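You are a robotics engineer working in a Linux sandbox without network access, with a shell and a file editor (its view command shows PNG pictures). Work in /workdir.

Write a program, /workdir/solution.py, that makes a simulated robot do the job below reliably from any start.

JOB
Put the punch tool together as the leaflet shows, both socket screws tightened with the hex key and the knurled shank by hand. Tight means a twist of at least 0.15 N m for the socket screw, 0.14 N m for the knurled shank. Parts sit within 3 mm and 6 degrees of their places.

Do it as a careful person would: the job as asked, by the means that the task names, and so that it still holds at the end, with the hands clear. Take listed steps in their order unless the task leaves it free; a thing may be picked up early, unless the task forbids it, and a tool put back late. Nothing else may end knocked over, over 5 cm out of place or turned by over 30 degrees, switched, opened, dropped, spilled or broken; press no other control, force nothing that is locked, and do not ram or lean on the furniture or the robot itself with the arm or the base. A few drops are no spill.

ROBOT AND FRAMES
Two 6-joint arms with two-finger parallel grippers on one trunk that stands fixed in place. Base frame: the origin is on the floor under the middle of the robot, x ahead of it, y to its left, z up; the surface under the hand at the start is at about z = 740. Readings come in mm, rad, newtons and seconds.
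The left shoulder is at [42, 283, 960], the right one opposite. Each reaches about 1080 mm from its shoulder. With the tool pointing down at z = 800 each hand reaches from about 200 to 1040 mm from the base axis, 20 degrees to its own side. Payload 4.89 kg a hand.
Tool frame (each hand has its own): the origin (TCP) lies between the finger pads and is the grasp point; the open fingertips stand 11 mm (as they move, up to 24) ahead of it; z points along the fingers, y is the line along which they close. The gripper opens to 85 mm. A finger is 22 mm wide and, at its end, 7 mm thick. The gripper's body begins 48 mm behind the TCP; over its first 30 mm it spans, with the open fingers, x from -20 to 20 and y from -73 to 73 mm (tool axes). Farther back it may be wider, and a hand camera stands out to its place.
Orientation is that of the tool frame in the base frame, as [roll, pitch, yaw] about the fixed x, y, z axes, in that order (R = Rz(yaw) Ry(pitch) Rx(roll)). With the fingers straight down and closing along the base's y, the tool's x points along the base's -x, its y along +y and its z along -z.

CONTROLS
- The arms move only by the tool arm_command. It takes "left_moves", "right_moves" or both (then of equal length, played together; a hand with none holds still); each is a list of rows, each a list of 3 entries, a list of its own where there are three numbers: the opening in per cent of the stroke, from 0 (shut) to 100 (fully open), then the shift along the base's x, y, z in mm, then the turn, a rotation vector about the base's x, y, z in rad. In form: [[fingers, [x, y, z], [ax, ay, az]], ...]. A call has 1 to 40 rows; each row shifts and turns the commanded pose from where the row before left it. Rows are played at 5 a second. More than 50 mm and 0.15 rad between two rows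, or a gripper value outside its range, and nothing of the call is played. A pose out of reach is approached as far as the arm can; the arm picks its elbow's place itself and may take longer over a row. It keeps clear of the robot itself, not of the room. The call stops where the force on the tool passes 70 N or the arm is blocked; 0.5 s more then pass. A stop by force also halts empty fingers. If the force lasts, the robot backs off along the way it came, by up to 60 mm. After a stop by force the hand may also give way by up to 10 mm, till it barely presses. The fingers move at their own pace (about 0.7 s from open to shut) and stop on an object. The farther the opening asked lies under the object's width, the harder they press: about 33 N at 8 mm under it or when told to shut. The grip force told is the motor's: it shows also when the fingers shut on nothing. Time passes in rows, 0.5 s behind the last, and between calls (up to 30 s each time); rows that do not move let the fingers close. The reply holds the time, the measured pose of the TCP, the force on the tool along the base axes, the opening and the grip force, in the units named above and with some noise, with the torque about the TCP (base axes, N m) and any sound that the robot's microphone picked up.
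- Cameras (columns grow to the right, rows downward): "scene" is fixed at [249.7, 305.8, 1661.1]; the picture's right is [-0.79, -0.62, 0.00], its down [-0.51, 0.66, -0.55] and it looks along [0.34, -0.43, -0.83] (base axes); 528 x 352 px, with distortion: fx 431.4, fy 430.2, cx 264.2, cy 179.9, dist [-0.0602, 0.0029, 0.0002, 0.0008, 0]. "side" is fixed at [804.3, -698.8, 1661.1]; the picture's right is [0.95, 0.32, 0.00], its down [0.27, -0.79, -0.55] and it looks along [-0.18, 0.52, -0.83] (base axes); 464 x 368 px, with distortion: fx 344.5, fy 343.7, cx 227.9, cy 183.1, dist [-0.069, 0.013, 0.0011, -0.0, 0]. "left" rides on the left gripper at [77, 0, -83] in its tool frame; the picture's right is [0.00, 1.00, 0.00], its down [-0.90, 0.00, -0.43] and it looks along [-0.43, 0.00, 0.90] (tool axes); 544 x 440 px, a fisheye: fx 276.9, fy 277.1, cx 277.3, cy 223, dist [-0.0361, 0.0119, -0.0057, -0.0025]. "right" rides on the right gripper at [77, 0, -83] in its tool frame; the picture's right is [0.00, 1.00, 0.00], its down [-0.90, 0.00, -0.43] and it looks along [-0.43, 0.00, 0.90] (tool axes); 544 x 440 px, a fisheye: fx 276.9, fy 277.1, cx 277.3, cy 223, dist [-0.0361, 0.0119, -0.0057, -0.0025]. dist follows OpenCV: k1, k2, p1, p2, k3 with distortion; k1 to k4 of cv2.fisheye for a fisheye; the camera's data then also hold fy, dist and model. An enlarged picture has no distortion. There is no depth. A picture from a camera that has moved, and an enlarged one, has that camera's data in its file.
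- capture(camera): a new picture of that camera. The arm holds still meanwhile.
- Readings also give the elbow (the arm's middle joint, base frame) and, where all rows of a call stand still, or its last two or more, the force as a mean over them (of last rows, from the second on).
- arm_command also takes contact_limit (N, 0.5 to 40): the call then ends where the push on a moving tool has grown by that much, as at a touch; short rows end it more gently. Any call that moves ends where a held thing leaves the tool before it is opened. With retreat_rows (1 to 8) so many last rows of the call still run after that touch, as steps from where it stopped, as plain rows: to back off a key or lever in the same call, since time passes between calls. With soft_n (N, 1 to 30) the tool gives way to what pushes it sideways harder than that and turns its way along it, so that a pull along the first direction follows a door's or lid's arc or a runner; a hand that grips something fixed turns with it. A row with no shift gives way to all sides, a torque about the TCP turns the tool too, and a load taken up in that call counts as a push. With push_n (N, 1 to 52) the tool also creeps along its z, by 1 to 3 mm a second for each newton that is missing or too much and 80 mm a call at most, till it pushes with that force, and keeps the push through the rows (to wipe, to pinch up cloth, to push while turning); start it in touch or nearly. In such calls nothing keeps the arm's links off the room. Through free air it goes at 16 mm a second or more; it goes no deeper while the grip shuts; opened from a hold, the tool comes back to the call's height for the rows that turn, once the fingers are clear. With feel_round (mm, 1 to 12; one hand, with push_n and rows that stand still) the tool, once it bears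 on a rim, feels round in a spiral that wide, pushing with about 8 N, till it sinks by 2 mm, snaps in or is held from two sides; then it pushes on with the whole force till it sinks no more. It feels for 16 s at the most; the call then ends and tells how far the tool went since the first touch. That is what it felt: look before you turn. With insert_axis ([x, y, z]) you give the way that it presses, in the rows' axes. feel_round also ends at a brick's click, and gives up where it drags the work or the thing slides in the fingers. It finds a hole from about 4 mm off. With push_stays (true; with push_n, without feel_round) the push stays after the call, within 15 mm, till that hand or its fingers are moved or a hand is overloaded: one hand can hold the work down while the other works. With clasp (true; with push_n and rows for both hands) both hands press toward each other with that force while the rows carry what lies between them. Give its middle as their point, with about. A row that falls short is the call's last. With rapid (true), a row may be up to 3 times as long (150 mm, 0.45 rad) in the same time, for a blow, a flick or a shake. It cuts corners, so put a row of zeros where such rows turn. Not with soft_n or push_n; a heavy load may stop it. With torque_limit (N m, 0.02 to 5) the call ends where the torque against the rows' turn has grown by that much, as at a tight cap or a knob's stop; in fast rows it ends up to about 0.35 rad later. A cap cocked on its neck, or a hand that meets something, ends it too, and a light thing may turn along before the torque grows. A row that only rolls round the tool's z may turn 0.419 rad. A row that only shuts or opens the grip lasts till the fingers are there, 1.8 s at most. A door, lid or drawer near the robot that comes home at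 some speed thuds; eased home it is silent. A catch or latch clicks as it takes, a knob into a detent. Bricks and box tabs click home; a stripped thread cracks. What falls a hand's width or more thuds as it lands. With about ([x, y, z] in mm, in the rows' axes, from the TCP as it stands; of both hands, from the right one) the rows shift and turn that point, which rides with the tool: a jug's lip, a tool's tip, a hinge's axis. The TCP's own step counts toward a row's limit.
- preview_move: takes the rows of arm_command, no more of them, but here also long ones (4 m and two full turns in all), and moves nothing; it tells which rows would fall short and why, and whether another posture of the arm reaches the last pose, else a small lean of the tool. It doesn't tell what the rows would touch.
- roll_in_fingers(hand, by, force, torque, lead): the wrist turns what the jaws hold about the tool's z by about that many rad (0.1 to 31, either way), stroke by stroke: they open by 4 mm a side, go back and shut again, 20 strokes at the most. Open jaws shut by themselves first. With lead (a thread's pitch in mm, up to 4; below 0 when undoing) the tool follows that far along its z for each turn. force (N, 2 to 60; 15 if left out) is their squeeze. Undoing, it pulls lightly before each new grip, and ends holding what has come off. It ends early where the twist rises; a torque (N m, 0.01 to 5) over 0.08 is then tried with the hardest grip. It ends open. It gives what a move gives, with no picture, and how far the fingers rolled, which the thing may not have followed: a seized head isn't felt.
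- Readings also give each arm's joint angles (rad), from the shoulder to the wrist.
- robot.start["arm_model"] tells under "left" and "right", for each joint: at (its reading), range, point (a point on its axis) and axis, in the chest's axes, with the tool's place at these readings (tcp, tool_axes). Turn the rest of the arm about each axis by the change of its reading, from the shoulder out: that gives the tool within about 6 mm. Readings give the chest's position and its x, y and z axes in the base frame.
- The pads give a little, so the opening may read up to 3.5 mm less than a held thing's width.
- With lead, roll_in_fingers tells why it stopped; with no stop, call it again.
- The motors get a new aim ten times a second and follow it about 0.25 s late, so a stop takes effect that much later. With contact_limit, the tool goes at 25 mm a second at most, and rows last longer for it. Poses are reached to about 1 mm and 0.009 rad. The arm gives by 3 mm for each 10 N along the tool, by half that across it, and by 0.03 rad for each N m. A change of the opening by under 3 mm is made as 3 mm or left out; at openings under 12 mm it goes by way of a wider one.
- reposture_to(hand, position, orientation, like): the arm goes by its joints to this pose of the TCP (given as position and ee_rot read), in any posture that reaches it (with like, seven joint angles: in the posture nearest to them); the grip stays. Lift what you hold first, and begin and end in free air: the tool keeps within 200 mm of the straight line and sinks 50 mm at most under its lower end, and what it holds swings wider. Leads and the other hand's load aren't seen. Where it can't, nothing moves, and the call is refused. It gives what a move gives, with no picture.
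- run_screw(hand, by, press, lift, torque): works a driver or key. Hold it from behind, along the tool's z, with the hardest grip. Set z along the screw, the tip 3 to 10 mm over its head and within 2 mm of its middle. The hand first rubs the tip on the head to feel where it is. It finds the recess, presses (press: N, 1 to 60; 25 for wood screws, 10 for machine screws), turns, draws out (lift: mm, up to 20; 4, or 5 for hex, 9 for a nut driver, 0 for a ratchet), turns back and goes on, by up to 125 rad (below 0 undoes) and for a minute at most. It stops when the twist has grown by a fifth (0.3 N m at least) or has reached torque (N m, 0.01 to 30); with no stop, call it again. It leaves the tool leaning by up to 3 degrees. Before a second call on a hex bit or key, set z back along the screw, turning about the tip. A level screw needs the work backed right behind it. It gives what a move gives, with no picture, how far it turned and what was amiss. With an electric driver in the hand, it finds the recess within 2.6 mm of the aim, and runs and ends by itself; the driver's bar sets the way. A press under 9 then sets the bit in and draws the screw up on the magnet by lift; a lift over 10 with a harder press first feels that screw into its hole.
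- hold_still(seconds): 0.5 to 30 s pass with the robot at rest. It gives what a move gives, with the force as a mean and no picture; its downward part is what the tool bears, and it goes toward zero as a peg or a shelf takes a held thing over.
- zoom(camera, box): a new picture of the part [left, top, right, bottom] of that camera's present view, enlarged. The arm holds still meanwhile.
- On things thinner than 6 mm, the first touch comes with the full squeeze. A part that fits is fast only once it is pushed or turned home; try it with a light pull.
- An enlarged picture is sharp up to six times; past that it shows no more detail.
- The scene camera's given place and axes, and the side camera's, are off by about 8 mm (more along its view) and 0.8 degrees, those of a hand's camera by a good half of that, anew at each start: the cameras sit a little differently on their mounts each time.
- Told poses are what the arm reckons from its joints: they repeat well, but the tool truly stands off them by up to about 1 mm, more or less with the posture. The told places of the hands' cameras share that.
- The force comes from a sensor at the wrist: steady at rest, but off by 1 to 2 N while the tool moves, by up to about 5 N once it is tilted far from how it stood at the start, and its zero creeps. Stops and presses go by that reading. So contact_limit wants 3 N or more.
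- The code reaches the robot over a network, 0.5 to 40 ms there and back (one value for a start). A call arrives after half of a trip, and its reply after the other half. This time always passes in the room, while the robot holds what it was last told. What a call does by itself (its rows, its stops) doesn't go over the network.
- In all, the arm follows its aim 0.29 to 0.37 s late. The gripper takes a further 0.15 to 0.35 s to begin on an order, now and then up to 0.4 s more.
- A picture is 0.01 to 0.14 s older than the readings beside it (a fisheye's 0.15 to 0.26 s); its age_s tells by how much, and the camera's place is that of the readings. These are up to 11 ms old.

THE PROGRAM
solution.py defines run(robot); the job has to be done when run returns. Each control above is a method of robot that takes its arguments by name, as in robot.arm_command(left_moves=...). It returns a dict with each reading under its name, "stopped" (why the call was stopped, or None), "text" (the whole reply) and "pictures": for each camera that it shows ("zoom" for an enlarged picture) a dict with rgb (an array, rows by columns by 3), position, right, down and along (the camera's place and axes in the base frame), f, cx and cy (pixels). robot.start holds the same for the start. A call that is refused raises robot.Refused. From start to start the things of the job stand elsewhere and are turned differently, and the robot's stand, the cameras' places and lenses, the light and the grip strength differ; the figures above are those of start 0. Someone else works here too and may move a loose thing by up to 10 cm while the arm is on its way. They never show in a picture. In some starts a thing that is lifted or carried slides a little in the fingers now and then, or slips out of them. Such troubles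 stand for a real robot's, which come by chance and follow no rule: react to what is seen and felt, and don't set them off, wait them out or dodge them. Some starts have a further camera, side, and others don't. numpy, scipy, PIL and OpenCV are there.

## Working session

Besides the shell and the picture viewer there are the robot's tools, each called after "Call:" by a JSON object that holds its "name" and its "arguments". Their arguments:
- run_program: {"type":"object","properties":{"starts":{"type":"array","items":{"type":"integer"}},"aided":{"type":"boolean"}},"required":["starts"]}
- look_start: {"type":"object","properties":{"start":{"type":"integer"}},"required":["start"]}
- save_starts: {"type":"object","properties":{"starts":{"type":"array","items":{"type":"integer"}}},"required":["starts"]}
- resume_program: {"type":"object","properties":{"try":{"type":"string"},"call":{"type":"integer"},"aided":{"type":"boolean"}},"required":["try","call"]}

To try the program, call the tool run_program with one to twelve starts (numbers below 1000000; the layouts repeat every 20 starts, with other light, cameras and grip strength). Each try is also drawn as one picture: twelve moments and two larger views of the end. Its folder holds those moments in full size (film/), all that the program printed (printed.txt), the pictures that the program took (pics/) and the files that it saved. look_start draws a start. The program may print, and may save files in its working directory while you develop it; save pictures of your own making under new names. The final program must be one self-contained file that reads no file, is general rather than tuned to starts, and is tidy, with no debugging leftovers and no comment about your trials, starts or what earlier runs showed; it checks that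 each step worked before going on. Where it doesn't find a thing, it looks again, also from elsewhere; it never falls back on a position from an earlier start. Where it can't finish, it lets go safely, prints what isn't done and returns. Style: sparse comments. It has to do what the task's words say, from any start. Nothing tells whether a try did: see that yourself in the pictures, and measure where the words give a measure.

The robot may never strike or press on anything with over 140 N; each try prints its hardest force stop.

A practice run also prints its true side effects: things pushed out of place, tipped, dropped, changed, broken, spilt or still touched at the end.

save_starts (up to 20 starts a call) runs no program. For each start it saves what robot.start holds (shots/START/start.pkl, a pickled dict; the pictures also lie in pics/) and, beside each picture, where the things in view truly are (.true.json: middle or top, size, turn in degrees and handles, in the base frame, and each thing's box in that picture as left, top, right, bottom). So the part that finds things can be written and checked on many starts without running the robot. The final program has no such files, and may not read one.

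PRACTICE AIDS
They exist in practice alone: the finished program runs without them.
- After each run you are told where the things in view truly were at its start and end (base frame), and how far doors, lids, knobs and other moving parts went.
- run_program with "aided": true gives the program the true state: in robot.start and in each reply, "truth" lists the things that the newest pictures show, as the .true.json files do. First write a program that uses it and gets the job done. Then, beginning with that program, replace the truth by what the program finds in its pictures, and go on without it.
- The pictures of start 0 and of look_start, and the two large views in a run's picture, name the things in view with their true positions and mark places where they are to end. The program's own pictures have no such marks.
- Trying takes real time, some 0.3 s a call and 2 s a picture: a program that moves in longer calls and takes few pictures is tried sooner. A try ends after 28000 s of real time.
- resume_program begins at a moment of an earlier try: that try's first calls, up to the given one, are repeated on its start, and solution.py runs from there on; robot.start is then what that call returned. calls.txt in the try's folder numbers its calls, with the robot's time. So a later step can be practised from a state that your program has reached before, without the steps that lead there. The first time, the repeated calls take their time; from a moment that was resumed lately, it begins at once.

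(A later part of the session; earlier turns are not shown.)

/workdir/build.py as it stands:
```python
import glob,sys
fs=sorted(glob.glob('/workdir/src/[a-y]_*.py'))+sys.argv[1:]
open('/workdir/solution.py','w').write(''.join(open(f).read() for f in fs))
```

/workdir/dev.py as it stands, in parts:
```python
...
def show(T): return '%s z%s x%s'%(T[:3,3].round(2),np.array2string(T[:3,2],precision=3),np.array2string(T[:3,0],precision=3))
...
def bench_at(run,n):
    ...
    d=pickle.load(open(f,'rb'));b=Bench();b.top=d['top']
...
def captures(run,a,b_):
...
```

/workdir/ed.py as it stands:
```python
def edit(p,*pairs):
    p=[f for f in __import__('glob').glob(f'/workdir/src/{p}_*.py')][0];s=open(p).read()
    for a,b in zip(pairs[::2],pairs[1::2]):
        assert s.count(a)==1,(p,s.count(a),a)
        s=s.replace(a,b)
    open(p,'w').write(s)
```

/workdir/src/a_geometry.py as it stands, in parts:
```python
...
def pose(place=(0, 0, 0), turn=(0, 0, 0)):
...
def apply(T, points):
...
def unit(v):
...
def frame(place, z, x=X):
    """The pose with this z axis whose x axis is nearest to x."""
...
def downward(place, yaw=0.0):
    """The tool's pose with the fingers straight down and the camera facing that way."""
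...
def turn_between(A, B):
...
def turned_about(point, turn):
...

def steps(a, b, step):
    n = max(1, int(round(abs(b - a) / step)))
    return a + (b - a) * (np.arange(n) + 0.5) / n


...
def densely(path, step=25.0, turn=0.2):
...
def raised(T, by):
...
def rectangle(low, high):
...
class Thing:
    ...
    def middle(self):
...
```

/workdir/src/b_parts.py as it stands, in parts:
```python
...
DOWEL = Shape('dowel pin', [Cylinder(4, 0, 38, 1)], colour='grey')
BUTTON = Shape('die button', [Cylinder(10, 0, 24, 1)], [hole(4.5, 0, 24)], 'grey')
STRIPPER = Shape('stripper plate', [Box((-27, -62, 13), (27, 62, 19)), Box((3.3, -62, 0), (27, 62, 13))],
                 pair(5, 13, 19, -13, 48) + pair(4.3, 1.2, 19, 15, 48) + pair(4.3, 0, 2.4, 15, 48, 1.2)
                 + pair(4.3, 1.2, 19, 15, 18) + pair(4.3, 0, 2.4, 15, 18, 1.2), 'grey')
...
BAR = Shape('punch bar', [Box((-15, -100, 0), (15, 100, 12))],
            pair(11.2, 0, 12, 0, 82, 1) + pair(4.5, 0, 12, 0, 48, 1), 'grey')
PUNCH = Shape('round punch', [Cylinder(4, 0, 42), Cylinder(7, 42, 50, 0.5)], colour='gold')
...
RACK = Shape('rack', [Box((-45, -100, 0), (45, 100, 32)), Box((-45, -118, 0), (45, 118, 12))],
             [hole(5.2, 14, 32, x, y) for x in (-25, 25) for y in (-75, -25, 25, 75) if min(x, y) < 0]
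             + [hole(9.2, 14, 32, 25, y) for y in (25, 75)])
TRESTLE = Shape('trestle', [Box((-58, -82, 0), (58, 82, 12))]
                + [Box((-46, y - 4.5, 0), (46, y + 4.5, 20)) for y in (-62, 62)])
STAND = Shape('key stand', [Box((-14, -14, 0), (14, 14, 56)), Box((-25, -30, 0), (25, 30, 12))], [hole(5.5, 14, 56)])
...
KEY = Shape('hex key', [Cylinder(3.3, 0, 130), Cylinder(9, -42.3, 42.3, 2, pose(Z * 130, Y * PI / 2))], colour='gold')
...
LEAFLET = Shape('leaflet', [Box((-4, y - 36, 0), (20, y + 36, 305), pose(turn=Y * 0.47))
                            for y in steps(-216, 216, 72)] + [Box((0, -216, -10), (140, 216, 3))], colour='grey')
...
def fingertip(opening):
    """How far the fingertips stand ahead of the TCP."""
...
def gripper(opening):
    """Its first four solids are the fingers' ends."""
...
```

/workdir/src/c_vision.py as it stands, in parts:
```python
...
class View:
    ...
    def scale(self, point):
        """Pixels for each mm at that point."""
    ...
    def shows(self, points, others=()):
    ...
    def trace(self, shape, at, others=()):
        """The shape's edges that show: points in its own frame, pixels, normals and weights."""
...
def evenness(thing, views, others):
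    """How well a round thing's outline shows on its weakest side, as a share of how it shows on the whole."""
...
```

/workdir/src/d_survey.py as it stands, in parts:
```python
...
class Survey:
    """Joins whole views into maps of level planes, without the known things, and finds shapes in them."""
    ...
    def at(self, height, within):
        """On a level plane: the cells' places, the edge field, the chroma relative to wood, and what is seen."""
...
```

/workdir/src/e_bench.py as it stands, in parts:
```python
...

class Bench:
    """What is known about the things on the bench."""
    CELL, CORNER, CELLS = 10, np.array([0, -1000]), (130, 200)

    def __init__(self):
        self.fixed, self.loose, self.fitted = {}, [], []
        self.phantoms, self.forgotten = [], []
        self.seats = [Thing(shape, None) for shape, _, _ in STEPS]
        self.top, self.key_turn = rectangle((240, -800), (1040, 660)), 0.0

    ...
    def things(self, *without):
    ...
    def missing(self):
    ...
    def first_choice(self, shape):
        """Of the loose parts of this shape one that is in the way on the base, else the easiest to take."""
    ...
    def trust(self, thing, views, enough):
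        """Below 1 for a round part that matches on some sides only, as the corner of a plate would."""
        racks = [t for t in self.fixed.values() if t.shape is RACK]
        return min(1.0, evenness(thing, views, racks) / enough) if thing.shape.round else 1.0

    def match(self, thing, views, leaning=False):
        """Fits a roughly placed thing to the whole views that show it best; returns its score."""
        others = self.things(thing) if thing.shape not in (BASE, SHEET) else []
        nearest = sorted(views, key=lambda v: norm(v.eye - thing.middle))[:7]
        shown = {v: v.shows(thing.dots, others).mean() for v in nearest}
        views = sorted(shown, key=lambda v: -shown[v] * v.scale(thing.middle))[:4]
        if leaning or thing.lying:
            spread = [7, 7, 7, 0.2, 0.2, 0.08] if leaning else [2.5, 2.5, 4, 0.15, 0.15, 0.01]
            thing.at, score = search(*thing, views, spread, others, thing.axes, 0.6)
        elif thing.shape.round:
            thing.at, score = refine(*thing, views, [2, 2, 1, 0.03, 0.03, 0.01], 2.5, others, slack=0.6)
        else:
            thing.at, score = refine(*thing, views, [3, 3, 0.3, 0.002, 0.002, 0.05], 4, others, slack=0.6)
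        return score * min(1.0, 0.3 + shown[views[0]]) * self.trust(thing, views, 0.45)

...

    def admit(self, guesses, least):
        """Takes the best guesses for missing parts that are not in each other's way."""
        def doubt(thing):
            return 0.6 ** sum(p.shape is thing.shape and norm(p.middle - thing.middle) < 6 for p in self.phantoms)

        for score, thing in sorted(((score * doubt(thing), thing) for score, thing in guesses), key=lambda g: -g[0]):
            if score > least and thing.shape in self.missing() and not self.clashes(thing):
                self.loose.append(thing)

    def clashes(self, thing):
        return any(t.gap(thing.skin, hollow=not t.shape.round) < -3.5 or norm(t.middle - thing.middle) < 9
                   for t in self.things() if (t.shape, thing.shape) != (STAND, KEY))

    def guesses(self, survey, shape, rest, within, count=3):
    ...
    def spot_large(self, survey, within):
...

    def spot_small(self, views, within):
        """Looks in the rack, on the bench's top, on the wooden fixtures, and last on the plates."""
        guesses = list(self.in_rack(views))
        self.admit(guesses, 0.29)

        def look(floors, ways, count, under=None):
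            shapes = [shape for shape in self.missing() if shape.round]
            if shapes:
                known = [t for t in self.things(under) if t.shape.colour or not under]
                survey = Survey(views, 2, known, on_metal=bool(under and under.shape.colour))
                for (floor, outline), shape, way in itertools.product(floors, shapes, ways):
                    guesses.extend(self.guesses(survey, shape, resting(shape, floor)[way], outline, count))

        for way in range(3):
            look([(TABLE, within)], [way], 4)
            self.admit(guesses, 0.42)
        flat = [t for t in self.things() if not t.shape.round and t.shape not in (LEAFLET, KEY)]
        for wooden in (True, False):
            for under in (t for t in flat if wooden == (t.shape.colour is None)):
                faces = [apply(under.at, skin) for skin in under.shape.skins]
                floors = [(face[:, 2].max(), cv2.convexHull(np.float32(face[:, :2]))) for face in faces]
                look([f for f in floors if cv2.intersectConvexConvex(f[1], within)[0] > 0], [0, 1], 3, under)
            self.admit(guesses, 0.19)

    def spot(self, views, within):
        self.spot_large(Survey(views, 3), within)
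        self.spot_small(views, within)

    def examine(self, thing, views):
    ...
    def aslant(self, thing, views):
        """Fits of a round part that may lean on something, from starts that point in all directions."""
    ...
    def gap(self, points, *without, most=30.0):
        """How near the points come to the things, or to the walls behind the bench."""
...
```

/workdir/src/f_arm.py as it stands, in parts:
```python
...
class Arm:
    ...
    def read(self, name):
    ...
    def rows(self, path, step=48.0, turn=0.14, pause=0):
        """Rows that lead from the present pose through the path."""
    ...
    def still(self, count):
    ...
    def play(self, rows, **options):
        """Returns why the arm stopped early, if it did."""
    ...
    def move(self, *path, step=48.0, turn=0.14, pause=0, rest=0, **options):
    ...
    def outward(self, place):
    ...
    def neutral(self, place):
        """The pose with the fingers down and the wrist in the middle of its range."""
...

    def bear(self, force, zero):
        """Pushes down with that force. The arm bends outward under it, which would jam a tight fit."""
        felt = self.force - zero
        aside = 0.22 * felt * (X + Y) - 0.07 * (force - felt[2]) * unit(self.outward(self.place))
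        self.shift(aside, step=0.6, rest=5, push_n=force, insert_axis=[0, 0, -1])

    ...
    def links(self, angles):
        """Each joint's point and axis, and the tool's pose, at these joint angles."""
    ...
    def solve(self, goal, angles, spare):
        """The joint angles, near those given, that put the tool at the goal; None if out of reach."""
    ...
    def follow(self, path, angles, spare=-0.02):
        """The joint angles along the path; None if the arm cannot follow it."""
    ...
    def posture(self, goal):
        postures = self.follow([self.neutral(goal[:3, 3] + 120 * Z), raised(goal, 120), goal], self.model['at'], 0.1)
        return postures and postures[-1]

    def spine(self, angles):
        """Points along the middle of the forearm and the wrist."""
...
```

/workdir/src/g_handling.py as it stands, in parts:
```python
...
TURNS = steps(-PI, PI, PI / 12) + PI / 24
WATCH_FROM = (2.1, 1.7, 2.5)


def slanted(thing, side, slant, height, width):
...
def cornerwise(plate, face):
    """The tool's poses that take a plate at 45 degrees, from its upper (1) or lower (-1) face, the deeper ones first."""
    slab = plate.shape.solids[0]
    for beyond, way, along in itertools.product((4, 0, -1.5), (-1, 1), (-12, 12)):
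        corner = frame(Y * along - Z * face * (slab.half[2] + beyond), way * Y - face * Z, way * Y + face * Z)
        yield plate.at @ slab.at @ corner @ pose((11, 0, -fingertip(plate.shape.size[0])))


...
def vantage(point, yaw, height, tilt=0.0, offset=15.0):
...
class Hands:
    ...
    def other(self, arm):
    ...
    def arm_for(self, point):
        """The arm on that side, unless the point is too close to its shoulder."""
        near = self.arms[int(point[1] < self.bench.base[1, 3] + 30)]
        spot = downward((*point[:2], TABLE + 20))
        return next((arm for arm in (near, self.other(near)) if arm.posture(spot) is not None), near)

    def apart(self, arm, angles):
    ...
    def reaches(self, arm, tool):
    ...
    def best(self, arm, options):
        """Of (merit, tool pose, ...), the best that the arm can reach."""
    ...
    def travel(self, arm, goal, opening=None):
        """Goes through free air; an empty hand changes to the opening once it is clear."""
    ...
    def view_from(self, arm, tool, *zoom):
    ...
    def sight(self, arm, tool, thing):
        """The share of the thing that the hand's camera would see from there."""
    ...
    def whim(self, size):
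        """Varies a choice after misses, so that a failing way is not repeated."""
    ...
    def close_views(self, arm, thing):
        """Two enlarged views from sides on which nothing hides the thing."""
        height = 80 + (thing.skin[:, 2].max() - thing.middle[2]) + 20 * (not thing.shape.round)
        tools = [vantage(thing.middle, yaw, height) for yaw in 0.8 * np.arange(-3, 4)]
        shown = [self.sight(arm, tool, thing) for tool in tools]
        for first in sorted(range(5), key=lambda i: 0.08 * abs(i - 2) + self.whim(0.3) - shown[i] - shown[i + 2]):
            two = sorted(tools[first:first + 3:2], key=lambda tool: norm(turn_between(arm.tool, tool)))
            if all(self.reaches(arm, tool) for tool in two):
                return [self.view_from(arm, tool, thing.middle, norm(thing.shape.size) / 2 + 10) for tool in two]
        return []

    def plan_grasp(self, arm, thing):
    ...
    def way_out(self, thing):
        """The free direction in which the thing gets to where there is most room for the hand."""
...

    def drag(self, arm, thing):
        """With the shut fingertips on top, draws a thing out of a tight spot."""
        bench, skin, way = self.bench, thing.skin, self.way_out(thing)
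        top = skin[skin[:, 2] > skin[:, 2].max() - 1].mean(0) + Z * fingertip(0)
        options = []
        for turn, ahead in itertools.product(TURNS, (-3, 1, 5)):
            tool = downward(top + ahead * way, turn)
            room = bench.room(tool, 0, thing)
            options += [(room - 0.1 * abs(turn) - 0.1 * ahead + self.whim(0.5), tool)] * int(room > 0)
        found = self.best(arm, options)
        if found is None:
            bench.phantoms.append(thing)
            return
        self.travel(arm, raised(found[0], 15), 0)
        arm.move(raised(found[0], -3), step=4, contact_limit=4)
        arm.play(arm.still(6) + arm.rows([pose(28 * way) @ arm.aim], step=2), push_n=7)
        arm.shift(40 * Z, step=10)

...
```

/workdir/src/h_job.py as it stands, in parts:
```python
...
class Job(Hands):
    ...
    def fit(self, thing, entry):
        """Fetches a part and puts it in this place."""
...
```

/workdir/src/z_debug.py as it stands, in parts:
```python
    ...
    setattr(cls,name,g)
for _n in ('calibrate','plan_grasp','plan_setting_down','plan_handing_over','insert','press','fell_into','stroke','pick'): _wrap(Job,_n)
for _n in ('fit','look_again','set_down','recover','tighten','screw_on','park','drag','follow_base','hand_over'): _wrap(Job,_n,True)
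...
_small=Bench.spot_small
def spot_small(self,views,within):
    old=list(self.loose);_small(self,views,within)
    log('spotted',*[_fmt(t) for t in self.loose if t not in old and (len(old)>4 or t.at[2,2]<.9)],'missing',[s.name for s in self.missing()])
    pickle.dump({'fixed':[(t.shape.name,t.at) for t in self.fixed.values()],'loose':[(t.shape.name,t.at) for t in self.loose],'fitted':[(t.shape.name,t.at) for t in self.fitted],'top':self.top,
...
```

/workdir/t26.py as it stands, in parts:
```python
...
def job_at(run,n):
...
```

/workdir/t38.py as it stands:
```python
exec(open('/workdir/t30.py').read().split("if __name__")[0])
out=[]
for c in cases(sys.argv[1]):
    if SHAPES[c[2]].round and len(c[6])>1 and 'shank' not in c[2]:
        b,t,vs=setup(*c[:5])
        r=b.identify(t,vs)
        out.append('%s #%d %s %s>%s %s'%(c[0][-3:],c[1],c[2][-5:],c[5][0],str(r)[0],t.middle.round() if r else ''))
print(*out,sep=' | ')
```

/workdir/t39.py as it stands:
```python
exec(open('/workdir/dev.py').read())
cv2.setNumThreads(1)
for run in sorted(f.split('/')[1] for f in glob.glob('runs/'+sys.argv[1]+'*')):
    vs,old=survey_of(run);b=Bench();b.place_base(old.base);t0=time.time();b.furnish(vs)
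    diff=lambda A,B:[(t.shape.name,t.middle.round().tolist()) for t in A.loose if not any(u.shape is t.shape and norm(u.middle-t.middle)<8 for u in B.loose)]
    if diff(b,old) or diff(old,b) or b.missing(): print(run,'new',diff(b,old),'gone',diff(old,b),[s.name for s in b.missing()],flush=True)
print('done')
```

```bash
cd /workdir && cp -r src src_bak_031 && PYTHONPATH=. python3 - <<'E'
from ed import edit
edit('e',
'''        racks = [t for t in self.fixed.values() if t.shape is RACK]
        return min(1.0, evenness(thing, views, racks) / enough) if thing.shape.round else 1.0

''','''        if not thing.shape.round:
            return 1.0
        screens = [t for t in self.things(thing) if t.shape is RACK or t.gap(thing.skin) > -1.5]
        return min(1.0, evenness(thing, views, screens) / enough)

    def doubt(self, thing):
        """Below 1 for a guess that has been wrong before."""
        return 0.6 ** sum(p.shape is thing.shape and norm(p.middle - thing.middle) < 6 for p in self.phantoms)

''',
'''        nearest = sorted(views, key=lambda v: norm(v.eye - thing.middle))[:7]
        shown = {v: v.shows(thing.dots, others).mean() for v in nearest}
        views = sorted(shown, key=lambda v: -shown[v] * v.scale(thing.middle))[:4]
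''','''        views, shown = clearest(views, thing, others)
''',
"min(1.0, 0.3 + shown[views[0]])","min(1.0, 0.3 + shown)",
'''class Bench:
''','''def clearest(views, thing, others):
    """The views that show the thing best, and how much of it the first one shows."""
    nearest = sorted(views, key=lambda v: norm(v.eye - thing.middle))[:7]
    shown = {v: v.shows(thing.dots, others).mean() for v in nearest}
    views = sorted(shown, key=lambda v: -shown[v] * v.scale(thing.middle))[:4]
    return views, shown[views[0]]


class Bench:
''',
'''        """Takes the best guesses for missing parts that are not in each other's way."""
        def doubt(thing):
            return 0.6 ** sum(p.shape is thing.shape and norm(p.middle - thing.middle) < 6 for p in self.phantoms)

        for score, thing in sorted(((score * doubt(thing), thing) for score, thing in guesses), key=lambda g: -g[0]):
            if score > least and thing.shape in self.missing() and not self.clashes(thing):
                self.loose.append(thing)

    def clashes(self, thing):
        return any(t.gap(thing.skin, hollow=not t.shape.round) < -3.5 or norm(t.middle - thing.middle) < 9
                   for t in self.things() if (t.shape, thing.shape) != (STAND, KEY))
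''','''        """Takes the best guesses for missing parts that are not in each other's way."""
        for score, thing in self.ranked(guesses):
            unsure = [t for t in self.fixed.values() if t.shape in (TRESTLE, LEAFLET) and score > 0.55]
            if score > least and thing.shape in self.missing() and not self.clashes(thing, *unsure):
                self.loose.append(thing)

    def clashes(self, thing, *without):
        return any(t.gap(thing.skin, hollow=not t.shape.round) < -3.5 or norm(t.middle - thing.middle) < 9
                   for t in self.things(*without) if (t.shape, thing.shape) != (STAND, KEY))
''',
'''    def doubt(self, thing):
        """Below 1 for a guess that has been wrong before."""
        return 0.6 ** sum(p.shape is thing.shape and norm(p.middle - thing.middle) < 6 for p in self.phantoms)

''','',
'''    def admit(self, guesses, least):
''','''    def ranked(self, guesses):
        """The guesses, best first; one that has been wrong before counts less."""
        def doubt(thing):
            return 0.6 ** sum(p.shape is thing.shape and norm(p.middle - thing.middle) < 6 for p in self.phantoms)

        return sorted(((score * doubt(thing), thing) for score, thing in guesses), key=lambda guess: -guess[0])

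    def admit(self, guesses, least):
''',
'''    def spot_small(self, views, within):
        """Looks in the rack, on the bench's top, on the wooden fixtures, and last on the plates."""
''','''    def reconsider(self, guesses, views, count):
        """Tries the places of the best guesses for parts that lean on something."""
        tried = []
        for _, thing in self.ranked(guesses):
            if len(tried) < count and thing.shape in self.missing() and all(norm(thing.middle - p) > 25 for p in tried):
                tried.append(thing.middle)
                fits = self.aslant(thing, clearest(views, thing, self.things())[0])
                better = Thing(thing.shape, max(fits, key=lambda fit: fit[1])[0])
                self.admit([(self.match(better, views), better)], 0.46)

    def spot_small(self, views, within, thorough=False):
        """Looks in the rack, on the bench's top, on the wooden fixtures, and last on the plates."""
''',
'''            self.admit(guesses, 0.19)

''','''            self.admit(guesses, 0.42 if thorough else 0.19)
        self.reconsider(guesses, views, 4)
        self.admit(guesses, 0.19)

''',
'''        self.spot_large(Survey(views, 3), within)
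        self.spot_small(views, within)
''','''        self.spot_large(Survey(views, 3), within)
        self.spot_small(views, within, thorough=True)
''')
edit('f',
'''    def bear(self, force, zero):
''','''    def tipped(self, point, lean):
        """The turn about the point that leans the hand toward the shoulder, so that it reaches farther."""
        return turned_about(point, lean * np.cross(unit(self.outward(point)), Z))

    def bear(self, force, zero):
''',
'''        postures = self.follow([self.neutral(goal[:3, 3] + 120 * Z), raised(goal, 120), goal], self.model['at'], 0.1)
        return postures and postures[-1]
''','''        for back in (0, 250):
            over = self.neutral(goal[:3, 3] - back * goal[:3, 2] * (X + Y) + 120 * Z)
            postures = self.follow([over, raised(goal, 120), goal], self.model['at'], 0.1)
            if postures or goal[:3, 2] @ unit(self.outward(goal[:3, 3])) < 0.2:
                break
        return postures and postures[-1]
''')
edit('g',
'''WATCH_FROM = (2.1, 1.7, 2.5)
''','''WATCH_FROM = (2.1, 1.7, 2.5)
LEANS = (0, 0.75)
''',
'''    """The tool's poses that take a plate at 45 degrees, from its upper (1) or lower (-1) face, the deeper ones first."""
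''','''    """The tool's poses that take a plate at 45 degrees, from its upper (1) or lower (-1) face, deepest first."""
''',
'''        return next((arm for arm in (near, self.other(near)) if arm.posture(spot) is not None), near)
''','''        able = [arm for arm in (near, self.other(near)) if arm.posture(spot) is not None]
        return able[0] if able else self.arms[int(point[1] < 0)]
''',
'''        tools = [vantage(thing.middle, yaw, height) for yaw in 0.8 * np.arange(-3, 4)]
        shown = [self.sight(arm, tool, thing) for tool in tools]
        for first in sorted(range(5), key=lambda i: 0.08 * abs(i - 2) + self.whim(0.3) - shown[i] - shown[i + 2]):
            two = sorted(tools[first:first + 3:2], key=lambda tool: norm(turn_between(arm.tool, tool)))
            if all(self.reaches(arm, tool) for tool in two):
                return [self.view_from(arm, tool, thing.middle, norm(thing.shape.size) / 2 + 10) for tool in two]
        return []
''','''        for tip in (arm.tipped(thing.middle, lean) for lean in LEANS):
            tools = [tip @ vantage(thing.middle, yaw, height) for yaw in 0.8 * np.arange(-3, 4)]
            shown = [self.sight(arm, tool, thing) for tool in tools]
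            for first in sorted(range(5), key=lambda i: 0.08 * abs(i - 2) + self.whim(0.3) - shown[i] - shown[i + 2]):
                two = sorted(tools[first:first + 3:2], key=lambda tool: norm(turn_between(arm.tool, tool)))
                if all(self.reaches(arm, tool) for tool in two):
                    return [self.view_from(arm, tool, thing.middle, norm(thing.shape.size) / 2 + 10) for tool in two]
        return []
''',
'''        """With the shut fingertips on top, draws a thing out of a tight spot."""
        bench, skin, way = self.bench, thing.skin, self.way_out(thing)
        top = skin[skin[:, 2] > skin[:, 2].max() - 1].mean(0) + Z * fingertip(0)
        options = []
        for turn, ahead in itertools.product(TURNS, (-3, 1, 5)):
            tool = downward(top + ahead * way, turn)
            room = bench.room(tool, 0, thing)
            options += [(room - 0.1 * abs(turn) - 0.1 * ahead + self.whim(0.5), tool)] * int(room > 0)
        found = self.best(arm, options)
        if found is None:
            bench.phantoms.append(thing)
            return
        self.travel(arm, raised(found[0], 15), 0)
        arm.move(raised(found[0], -3), step=4, contact_limit=4)
        arm.play(arm.still(6) + arm.rows([pose(28 * way) @ arm.aim], step=2), push_n=7)
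''','''        """With the shut fingertips on top, draws a thing out of a tight or far spot."""
        found = self.plan_drag(arm, thing)
        if found is None:
            self.bench.phantoms.append(thing)
            return
        tool, shift = found
        self.travel(arm, raised(tool, 15), 0)
        arm.move(raised(tool, -3), step=4, contact_limit=4)
        arm.play(arm.still(6) + arm.rows([pose(shift) @ arm.aim], step=2), push_n=7, insert_axis=[0, 0, -1])
''',
'''    def drag(self, arm, thing):
''','''    def plan_drag(self, arm, thing):
        skin, way, options = thing.skin, self.way_out(thing), []
        spots = enumerate(outermost(part, Z) for part in (skin, skin[skin @ way > (skin @ way).max() - 12]))
        for (drawback, spot), lean, turn, ahead in itertools.product(spots, LEANS, TURNS, (-3, 1, 5)):
            tool = arm.tipped(spot, lean) @ downward(spot, turn)
            tool = pose(spot + ahead * way - outermost(apply(tool, gripper(0).skin), -Z)) @ tool
            room = self.bench.room(tool, 0, thing)
            if room > 0:
                merit = room - drawback - 3 * lean - 0.1 * abs(turn) - 0.1 * ahead + self.whim(0.5)
                options.append((merit, tool, (28 + 40 * lean) * way))
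        return self.best(arm, options)

    def drag(self, arm, thing):
''')
edit('a',
'''def steps(a, b, step):
''','''def outermost(points, way):
    """The middle of those points that lie farthest that way."""
    return points[points @ way > (points @ way).max() - 1].mean(0)


def steps(a, b, step):
''')
edit('z',"def spot_small(self,views,within):\n    old=list(self.loose);_small(self,views,within)","def spot_small(self,views,within,**k):\n    old=list(self.loose);_small(self,views,within,**k)",
"'plan_grasp',","'plan_grasp','plan_drag',")
E
sed -n 1,4p dev.py; python3 build.py src/z_debug.py; cat > t45.py <<'E'
exec(open('/workdir/t26.py').read().split("if __name__")[0])
import time
j=job_at('031_start160',261);b=j.bench
t=b.first_choice(STRIPPER);a=j.arm_for(t.middle)
print([j.reaches(a,a.tipped(t.middle,.75)@vantage(t.middle,y,110)) for y in .8*np.arange(-3,4)])
for k in range(3):
    t0=time.time();g=j.plan_grasp(a,t);print('grasp',g and show(g[0]))
    if g: break
    f=j.plan_drag(a,t);print(f and (show(f[0]),f[1].round()),time.time()-t0,flush=True);t.at=pose(f[1])@t.at
j=job_at('031_start170',855);b=j.bench
t=b.first_choice(PUNCH);t.at=frame((581.6,-1.7,771.6),(-0.456,-0.723,0.519));a=j.arm_for(t.middle)
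f=j.plan_drag(a,t);print(j.way_out(t),f and (show(f[0]),f[1].round()),flush=True)
for run,a,n,p,sh in (('031_start162',1090,1100,(642,-270,0),BAR),('031_start164',754,764,(625,108,760),PUNCH),('031_start168',178,188,(548,28,774),BUTTON),('031_start172',61,71,(639,-115,0),DOWEL)):
    vs=list(captures(run,a,n).values())[:4];j=job_at(run,a-1);b=j.bench;p=np.array(p,float)
    b.fitted=bench_at(run,n)[0].fitted;b.loose=[t for t in bench_at(run,n)[0].loose if t.shape is not sh or t.at[2,2]>.99 and t.at[2,3]<756]
    old=list(b.loose);t0=time.time();b.spot(vs,rectangle(p-170,p+170))
    for t in b.loose:
        if t not in old:
            g=j.plan_grasp(j.arm_for(t.middle),t);print(run,t.shape.name,t.middle.round(),t.at[:3,2].round(2),'%.0fs'%(time.time()-t0),g and show(g[0]),flush=True)
E
timeout 500 python3 t45.py
```

```text
import json,glob,cv2,pickle,sys,time,numpy as np
from sheet import sheet
np.set_printoptions(precision=2,suppress=True,linewidth=170)
for _f in sorted(glob.glob('/workdir/src/[a-y]_*.py')): exec(compile(open(_f).read(),_f,'exec'))
[np.False_, np.False_, np.False_, np.False_, np.False_, np.False_, np.False_]
grasp None
None 4.032001256942749Traceback (most recent call last):
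  File "/workdir/t45.py", line 9, in <module>
    f=j.plan_drag(a,t);print(f and (show(f[0]),f[1].round()),time.time()-t0,flush=True);t.at=pose(f[1])@t.at
                                                                                                  ~^^^
TypeError: 'NoneType' object is not subscriptable
```

```bash
cd /workdir && timeout 560 python3 t38.py 031_start172
```

```text
172 #106 l pin F>T [ 672. -103.  744.] | 172 #118 l pin F>T [ 672. -103.  744.] | 172 #156 l pin F>F  | 172 #193 l pin F>F  | 172 #231 l pin F>T [ 672. -103.  744.] | 172 #269 l pin F>F  | 172 #306 l pin F>F  | 172 #343 l pin F>F  | 172 #380 l pin F>F  | 172 #417 l pin F>T [ 717. -342.  756.] | 172 #454 l pin F>F  | 172 #492 l pin F>F  | 172 #529 l pin F>F  | 172 #567 l pin F>F 
```

```bash
cd /workdir && cat > t44.py <<'E'
exec(open('/workdir/t26.py').read().split("if __name__")[0])
j=job_at('031_start160',261);b=j.bench
t=b.first_choice(STRIPPER);a=j.arm_for(t.middle);print(a.side)
for lean in (.4,.6,.75,1):
  for yaw in .8*np.arange(-3,4):
    T=a.tipped(t.middle,lean)@vantage(t.middle,yaw,110);q=a.posture(T)
    print(round(yaw,1),None if q is None else (round(b.gap(a.spine(q),most=80)),round(a.spine(q)[:,2].min())),end=' | ')
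  print(show(T))
T=a.tipped(t.middle,.75)@vantage(t.middle,0,110)
over = a.neutral(T[:3, 3] - 250 * T[:3, 2] * (X + Y) + 120 * Z);ang=a.model['at']
for g in densely([a.links(ang)[2],over,raised(T,120),T],60,.35)[1:]:
    n=a.solve(g,ang,.1);print(g[:3,3].round(),n if n is None else n.round(2));ang=ang if n is None else n
print(a.model['point'],a.model['tcp'])
E
timeout 300 python3 t44.py
```

```text
left
-2.4 (80, 1021) | -1.6 (80, 1017) | -0.8 (80, 1013) | 0.0 (80, 1013) | 0.8 (80, 1016) | 1.6 (80, 1020) | 2.4 (80, 1024) | [910.84 135.35 855.81] z[ 0.37  -0.121 -0.921] x[ 0.669 -0.653  0.355]
-2.4 (80, 974) | -1.6 (80, 968) | -0.8 (79, 963) | 0.0 (80, 962) | 0.8 (80, 966) | 1.6 (80, 973) | 2.4 (80, 978) | [891.28 141.75 847.67] z[ 0.537 -0.176 -0.825] x[ 0.586 -0.626  0.514]
-2.4 (41, 928) | -1.6 (30, 920) | -0.8 (24, 914) | 0.0 (28, 913) | 0.8 (38, 918) | 1.6 (47, 926) | 2.4 (51, 932) | [877.83 146.15 838.97] z[ 0.648 -0.212 -0.732] x[ 0.505 -0.599  0.621]
-2.4 (10, 841) | -1.6 (16, 831) | -0.8 (9, 824) | 0.0 (12, 823) | 0.8 (17, 829) | 1.6 (16, 839) | 2.4 (12, 846) | [858.63 152.43 820.1 ] z[ 0.8   -0.262 -0.54 ] x[ 0.339 -0.545  0.766]
[623. 170. 996.] [0.2  0.31 0.   1.59 1.9  1.57 0.16]
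[660. 189. 968.] [0.16 0.39 0.   1.55 1.94 1.57 0.08]
[697. 207. 940.] [ 0.12  0.48  0.    1.49  1.98  1.57 -0.  ]
[751. 189. 940.] [0.12 0.51 0.   1.53 2.29 1.51 0.04]
[805. 172. 940.] [0.12 0.59 0.   1.55 2.62 1.47 0.1 ]
[859. 154. 940.] [0.12 0.7  0.   1.51 2.95 1.44 0.17]
[859. 154. 900.] [0.12 0.76 0.   1.53 3.03 1.44 0.17]
[859. 154. 860.] [0.12 0.83 0.   1.54 3.1  1.44 0.17]
[859. 154. 820.] [0.12 0.89 0.   1.53 3.17 1.44 0.17]
[[ 60.  420.    0. ]
 [ 27.  286.    0. ]
 [ 27.  286.    0. ]
 [152.9 389.9 413.7]
 [519.  299.6 306.5]
 [488.6 176.3 306.5]
 [585.7 152.3 206.5]] [585.7 152.3  64.4]
```

```bash
cd /workdir && sed -i 's/^LEANS = (0, 0.75)/LEANS = (0, 0.4, 0.7)/' src/g_handling.py && timeout 550 python3 t45.py
```

```text
[np.False_, np.False_, np.False_, np.False_, np.False_, np.False_, np.False_]
grasp None
('[945.77 136.76 784.56] z[ 0.37  -0.121 -0.921] x[-0.673 -0.718 -0.176]', array([-44.,   0.,   0.])) 2.8063058853149414
grasp [897.52 131.84 762.45] z[ 0. -0. -1.] x[ 0.267  0.964 -0.   ]
[0.97 0.26 0.  ] None
031_start162 punch bar [ 669. -310.  746.] [-0.  0.  1.] 2s [ 668.55 -310.41  764.54] z[ 0. -0. -1.] x[-0.463 -0.886  0.   ]
031_start164 round punch [658. 279. 784.] [-0.2  -0.51  0.84] 22s [649.48 257.89 819.08] z[ 0.196  0.505 -0.84 ] x[-0.979  0.156 -0.135]
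031_start168 die button [553.  45. 772.] [-0.57  0.64 -0.51] 25s None
031_start172 dowel pin [ 673. -103.  744.] [-0.94  0.33 -0.09] 5s [ 691.77 -109.14  767.39] z[ 0.082 -0.028 -0.996] x[-0.942  0.325 -0.087]
```

```bash
cd /workdir && PYTHONPATH=. python3 - <<'E'
from ed import edit
edit('f','''    def tipped(self, point, lean):
        """The turn about the point that leans the hand toward the shoulder, so that it reaches farther."""
        return turned_about(point, lean * np.cross(unit(self.outward(point)), Z))

''','')
edit('a','''def heading(angle):
''','''def tipped(point, way, lean):
    """The turn about the point that leans what is above it that way."""
    return turned_about(point, lean * np.cross(Z, unit(way)))


def heading(angle):
''')
edit('g',"for tip in (arm.tipped(thing.middle, lean) for lean in LEANS):","for tip in (tipped(thing.middle, -arm.outward(thing.middle), lean) for lean in LEANS):",
'''        for (drawback, spot), lean, turn, ahead in itertools.product(spots, LEANS, TURNS, (-3, 1, 5)):
            tool = arm.tipped(spot, lean) @ downward(spot, turn)
''','''        leans = [(-arm.outward(thing.middle), lean) for lean in LEANS] + [(way, 0.3)]
        for (drawback, spot), (side, lean), turn, ahead in itertools.product(spots, leans, TURNS, (-3, 1, 5)):
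            tool = tipped(spot, side, lean) @ downward(spot, turn)
''')
E
sed -i 's/^print(\[j.reaches.*//' t45.py; cat > t46.py <<'E'
exec(open('/workdir/t26.py').read().split("if __name__")[0])
j=job_at('031_start170',855);b=j.bench
t=b.first_choice(PUNCH);t.at=frame((581.6,-1.7,771.6),(-0.456,-0.723,0.519));a=j.arm_for(t.middle)
f=j.plan_drag(a,t);print(j.way_out(t),f and (show(f[0]),f[1].round()),flush=True)
_ad=Bench.admit
def ad(self,g,least):
    if g and self.missing(): print(least,[('%.2f'%s,t.middle.round()) for s,t in self.ranked(g)[:3]])
    _ad(self,g,least)
Bench.admit=ad
run,a,n,p,sh='031_start164',754,764,(625,108,760),PUNCH
vs=list(captures(run,a,n).values())[:4];j=job_at(run,n);b=j.bench;p=np.array(p,float)
b.loose=[t for t in b.loose if t.shape is not sh]
b.spot(vs,rectangle(p-170,p+170));t=b.loose[-1]
print([round(v.shows(t.dots,b.things(t)).mean(),2) for v in vs],[round(v.trace(*t,b.things(t))[3].sum()) for v in vs])
E
timeout 500 python3 t46.py
```

```text
[0.97 0.26 0.  ] None
0.29 [('0.05', array([664., 189., 779.])), ('0.02', array([664., 242., 780.])), ('-0.00', array([614., 339., 779.]))]
0.42 [('0.30', array([600., 100., 764.])), ('0.05', array([664., 189., 779.])), ('0.02', array([664., 242., 780.]))]
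0.42 [('0.30', array([600., 100., 764.])), ('0.26', array([617., 101., 750.])), ('0.26', array([612., 100., 756.]))]
0.42 [('0.30', array([600., 100., 764.])), ('0.26', array([617., 101., 750.])), ('0.26', array([612., 100., 756.]))]
0.42 [('0.32', array([653., 268., 778.])), ('0.30', array([600., 100., 764.])), ('0.26', array([617., 101., 750.]))]
0.42 [('0.32', array([653., 268., 778.])), ('0.30', array([600., 100., 764.])), ('0.26', array([617., 101., 750.]))]
0.46 [('0.51', array([658., 279., 784.]))]
[np.float64(0.0), np.float64(0.96), np.float64(0.0), np.float64(0.0)] [0, 124, 0, 0]
```

```bash
cd /workdir && PYTHONPATH=. python3 - <<'E'
from ed import edit
edit('e','''    """The views that show the thing best, and how much of it the first one shows."""
''','''    """The views that show the thing best, and how much of it each shows."""
''',"    return views, shown[views[0]]\n","    return views, np.array([shown[v] for v in views])\n",
"min(1.0, 0.3 + shown)","min(1.0, 0.3 + shown[0])",
'''                tried.append(thing.middle)
                fits = self.aslant(thing, clearest(views, thing, self.things())[0])
                better = Thing(thing.shape, max(fits, key=lambda fit: fit[1])[0])
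                self.admit([(self.match(better, views), better)], 0.46)
''','''                best, shown = clearest(views, thing, self.things())
                if (shown > 0.3).sum() > 1:
                    tried.append(thing.middle)
                    better = Thing(thing.shape, max(self.aslant(thing, best), key=lambda fit: fit[1])[0])
                    self.admit([(self.match(better, views), better)], 0.46)
''')
E
cat >> t46.py <<'E'
print(j.plan_grasp(j.arm_for(t.middle),t))
j=job_at('031_start170',855);b=j.bench
t=b.first_choice(PUNCH);t.at=frame((581.6,-1.7,771.6),(-0.456,-0.723,0.519));way=j.way_out(t);skin=t.skin
spot=outermost(skin[skin @ way > (skin @ way).max() - 12],Z);print(spot)
for turn in TURNS[:12:2]:
    tool = tipped(spot, way, .3) @ downward(spot, turn)
    tool = pose(spot + 5 * way - outermost(apply(tool, gripper(0).skin), -Z)) @ tool
    P=apply(tool,gripper(0).skin);print(round(turn,1),[(u.shape.name,round(u.gap(P),1)) for u in b.things(t) if u.gap(P)<5])
E
timeout 500 python3 t46.py
```

```text
[0.97 0.26 0.  ] None
0.29 [('0.05', array([664., 189., 779.])), ('0.02', array([664., 242., 780.])), ('-0.00', array([614., 339., 779.]))]
0.42 [('0.30', array([600., 100., 764.])), ('0.05', array([664., 189., 779.])), ('0.02', array([664., 242., 780.]))]
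0.42 [('0.30', array([600., 100., 764.])), ('0.26', array([617., 101., 750.])), ('0.26', array([612., 100., 756.]))]
0.42 [('0.30', array([600., 100., 764.])), ('0.26', array([617., 101., 750.])), ('0.26', array([612., 100., 756.]))]
0.42 [('0.32', array([653., 268., 778.])), ('0.30', array([600., 100., 764.])), ('0.26', array([617., 101., 750.]))]
0.42 [('0.32', array([653., 268., 778.])), ('0.30', array([600., 100., 764.])), ('0.26', array([617., 101., 750.]))]
0.46 [('0.58', array([615., 101., 758.]))]
[np.float64(1.0), np.float64(1.0), np.float64(1.0), np.float64(1.0)] [192, 180, 179, 193]
(array([[  0.99,   0.13,  -0.02, 608.18],
       [  0.13,  -0.99,  -0.  , 100.14],
       [ -0.02,   0.  ,  -1.  , 793.41],
       [  0.  ,   0.  ,   0.  ,   1.  ]]), 14, 14)
[575.91 -14.11 783.99]
-2.9 [('guide pillar', np.float64(2.8)), ('die spring', np.float64(-2.0)), ('guide bush', np.float64(2.8)), ('punch bar', np.float64(1.2))]
-2.4 [('guide pillar', np.float64(-0.4)), ('die spring', np.float64(-5.2)), ('guide bush', np.float64(-0.6)), ('punch bar', np.float64(-1.8))]
-1.8 [('guide pillar', np.float64(-6.0)), ('die spring', np.float64(-1.9)), ('guide bush', np.float64(0.6)), ('punch bar', np.float64(-0.2))]
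-1.3 [('guide pillar', np.float64(-1.0)), ('die spring', np.float64(1.5)), ('guide bush', np.float64(4.5)), ('punch bar', np.float64(2.3))]
-0.8 [('guide pillar', np.float64(-6.8)), ('die spring', np.float64(-4.3)), ('guide bush', np.float64(-1.4)), ('punch bar', np.float64(-1.7))]
-0.3 [('guide pillar', np.float64(-0.4)), ('die spring', np.float64(-5.2)), ('guide bush', np.float64(-0.6)), ('punch bar', np.float64(-0.6))]
```

```bash
cd /workdir && sed -i 's/\[(way, 0.3)\]/[(way, 0.45)]/' src/g_handling.py && timeout 100 python3 t46.py | head -1; awk 'length>120{print FILENAME": "FNR}' src/[a-y]_*.py; (timeout 450 python3 t39.py 029 | cut -c1-200)
```

```text
[0.97 0.26 0.  ] ('[584.73 -11.75 808.63] z[-0.42  -0.113 -0.9  ] x[-0.259  0.966 -0.   ]', array([44., 12.,  0.]))
029_start150 new [('knurled shank', [505.0, -495.0, 756.0])] gone [('knurled shank', [967.0, -299.0, 755.0])] []
doneException ignored on flushing sys.stdout:
BrokenPipeError: [Errno 32] Broken pipe
```

```bash
cd /workdir && python3 build.py && wc solution.py && grep -c -i -e 'debug' -e 'inject' -e 'open(' solution.py; python3 -c "import solution" && cp -r src src_bak_032 && cp solution.py clean_032.py
```

```text
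  2101  12905 103653 solution.py
0
```

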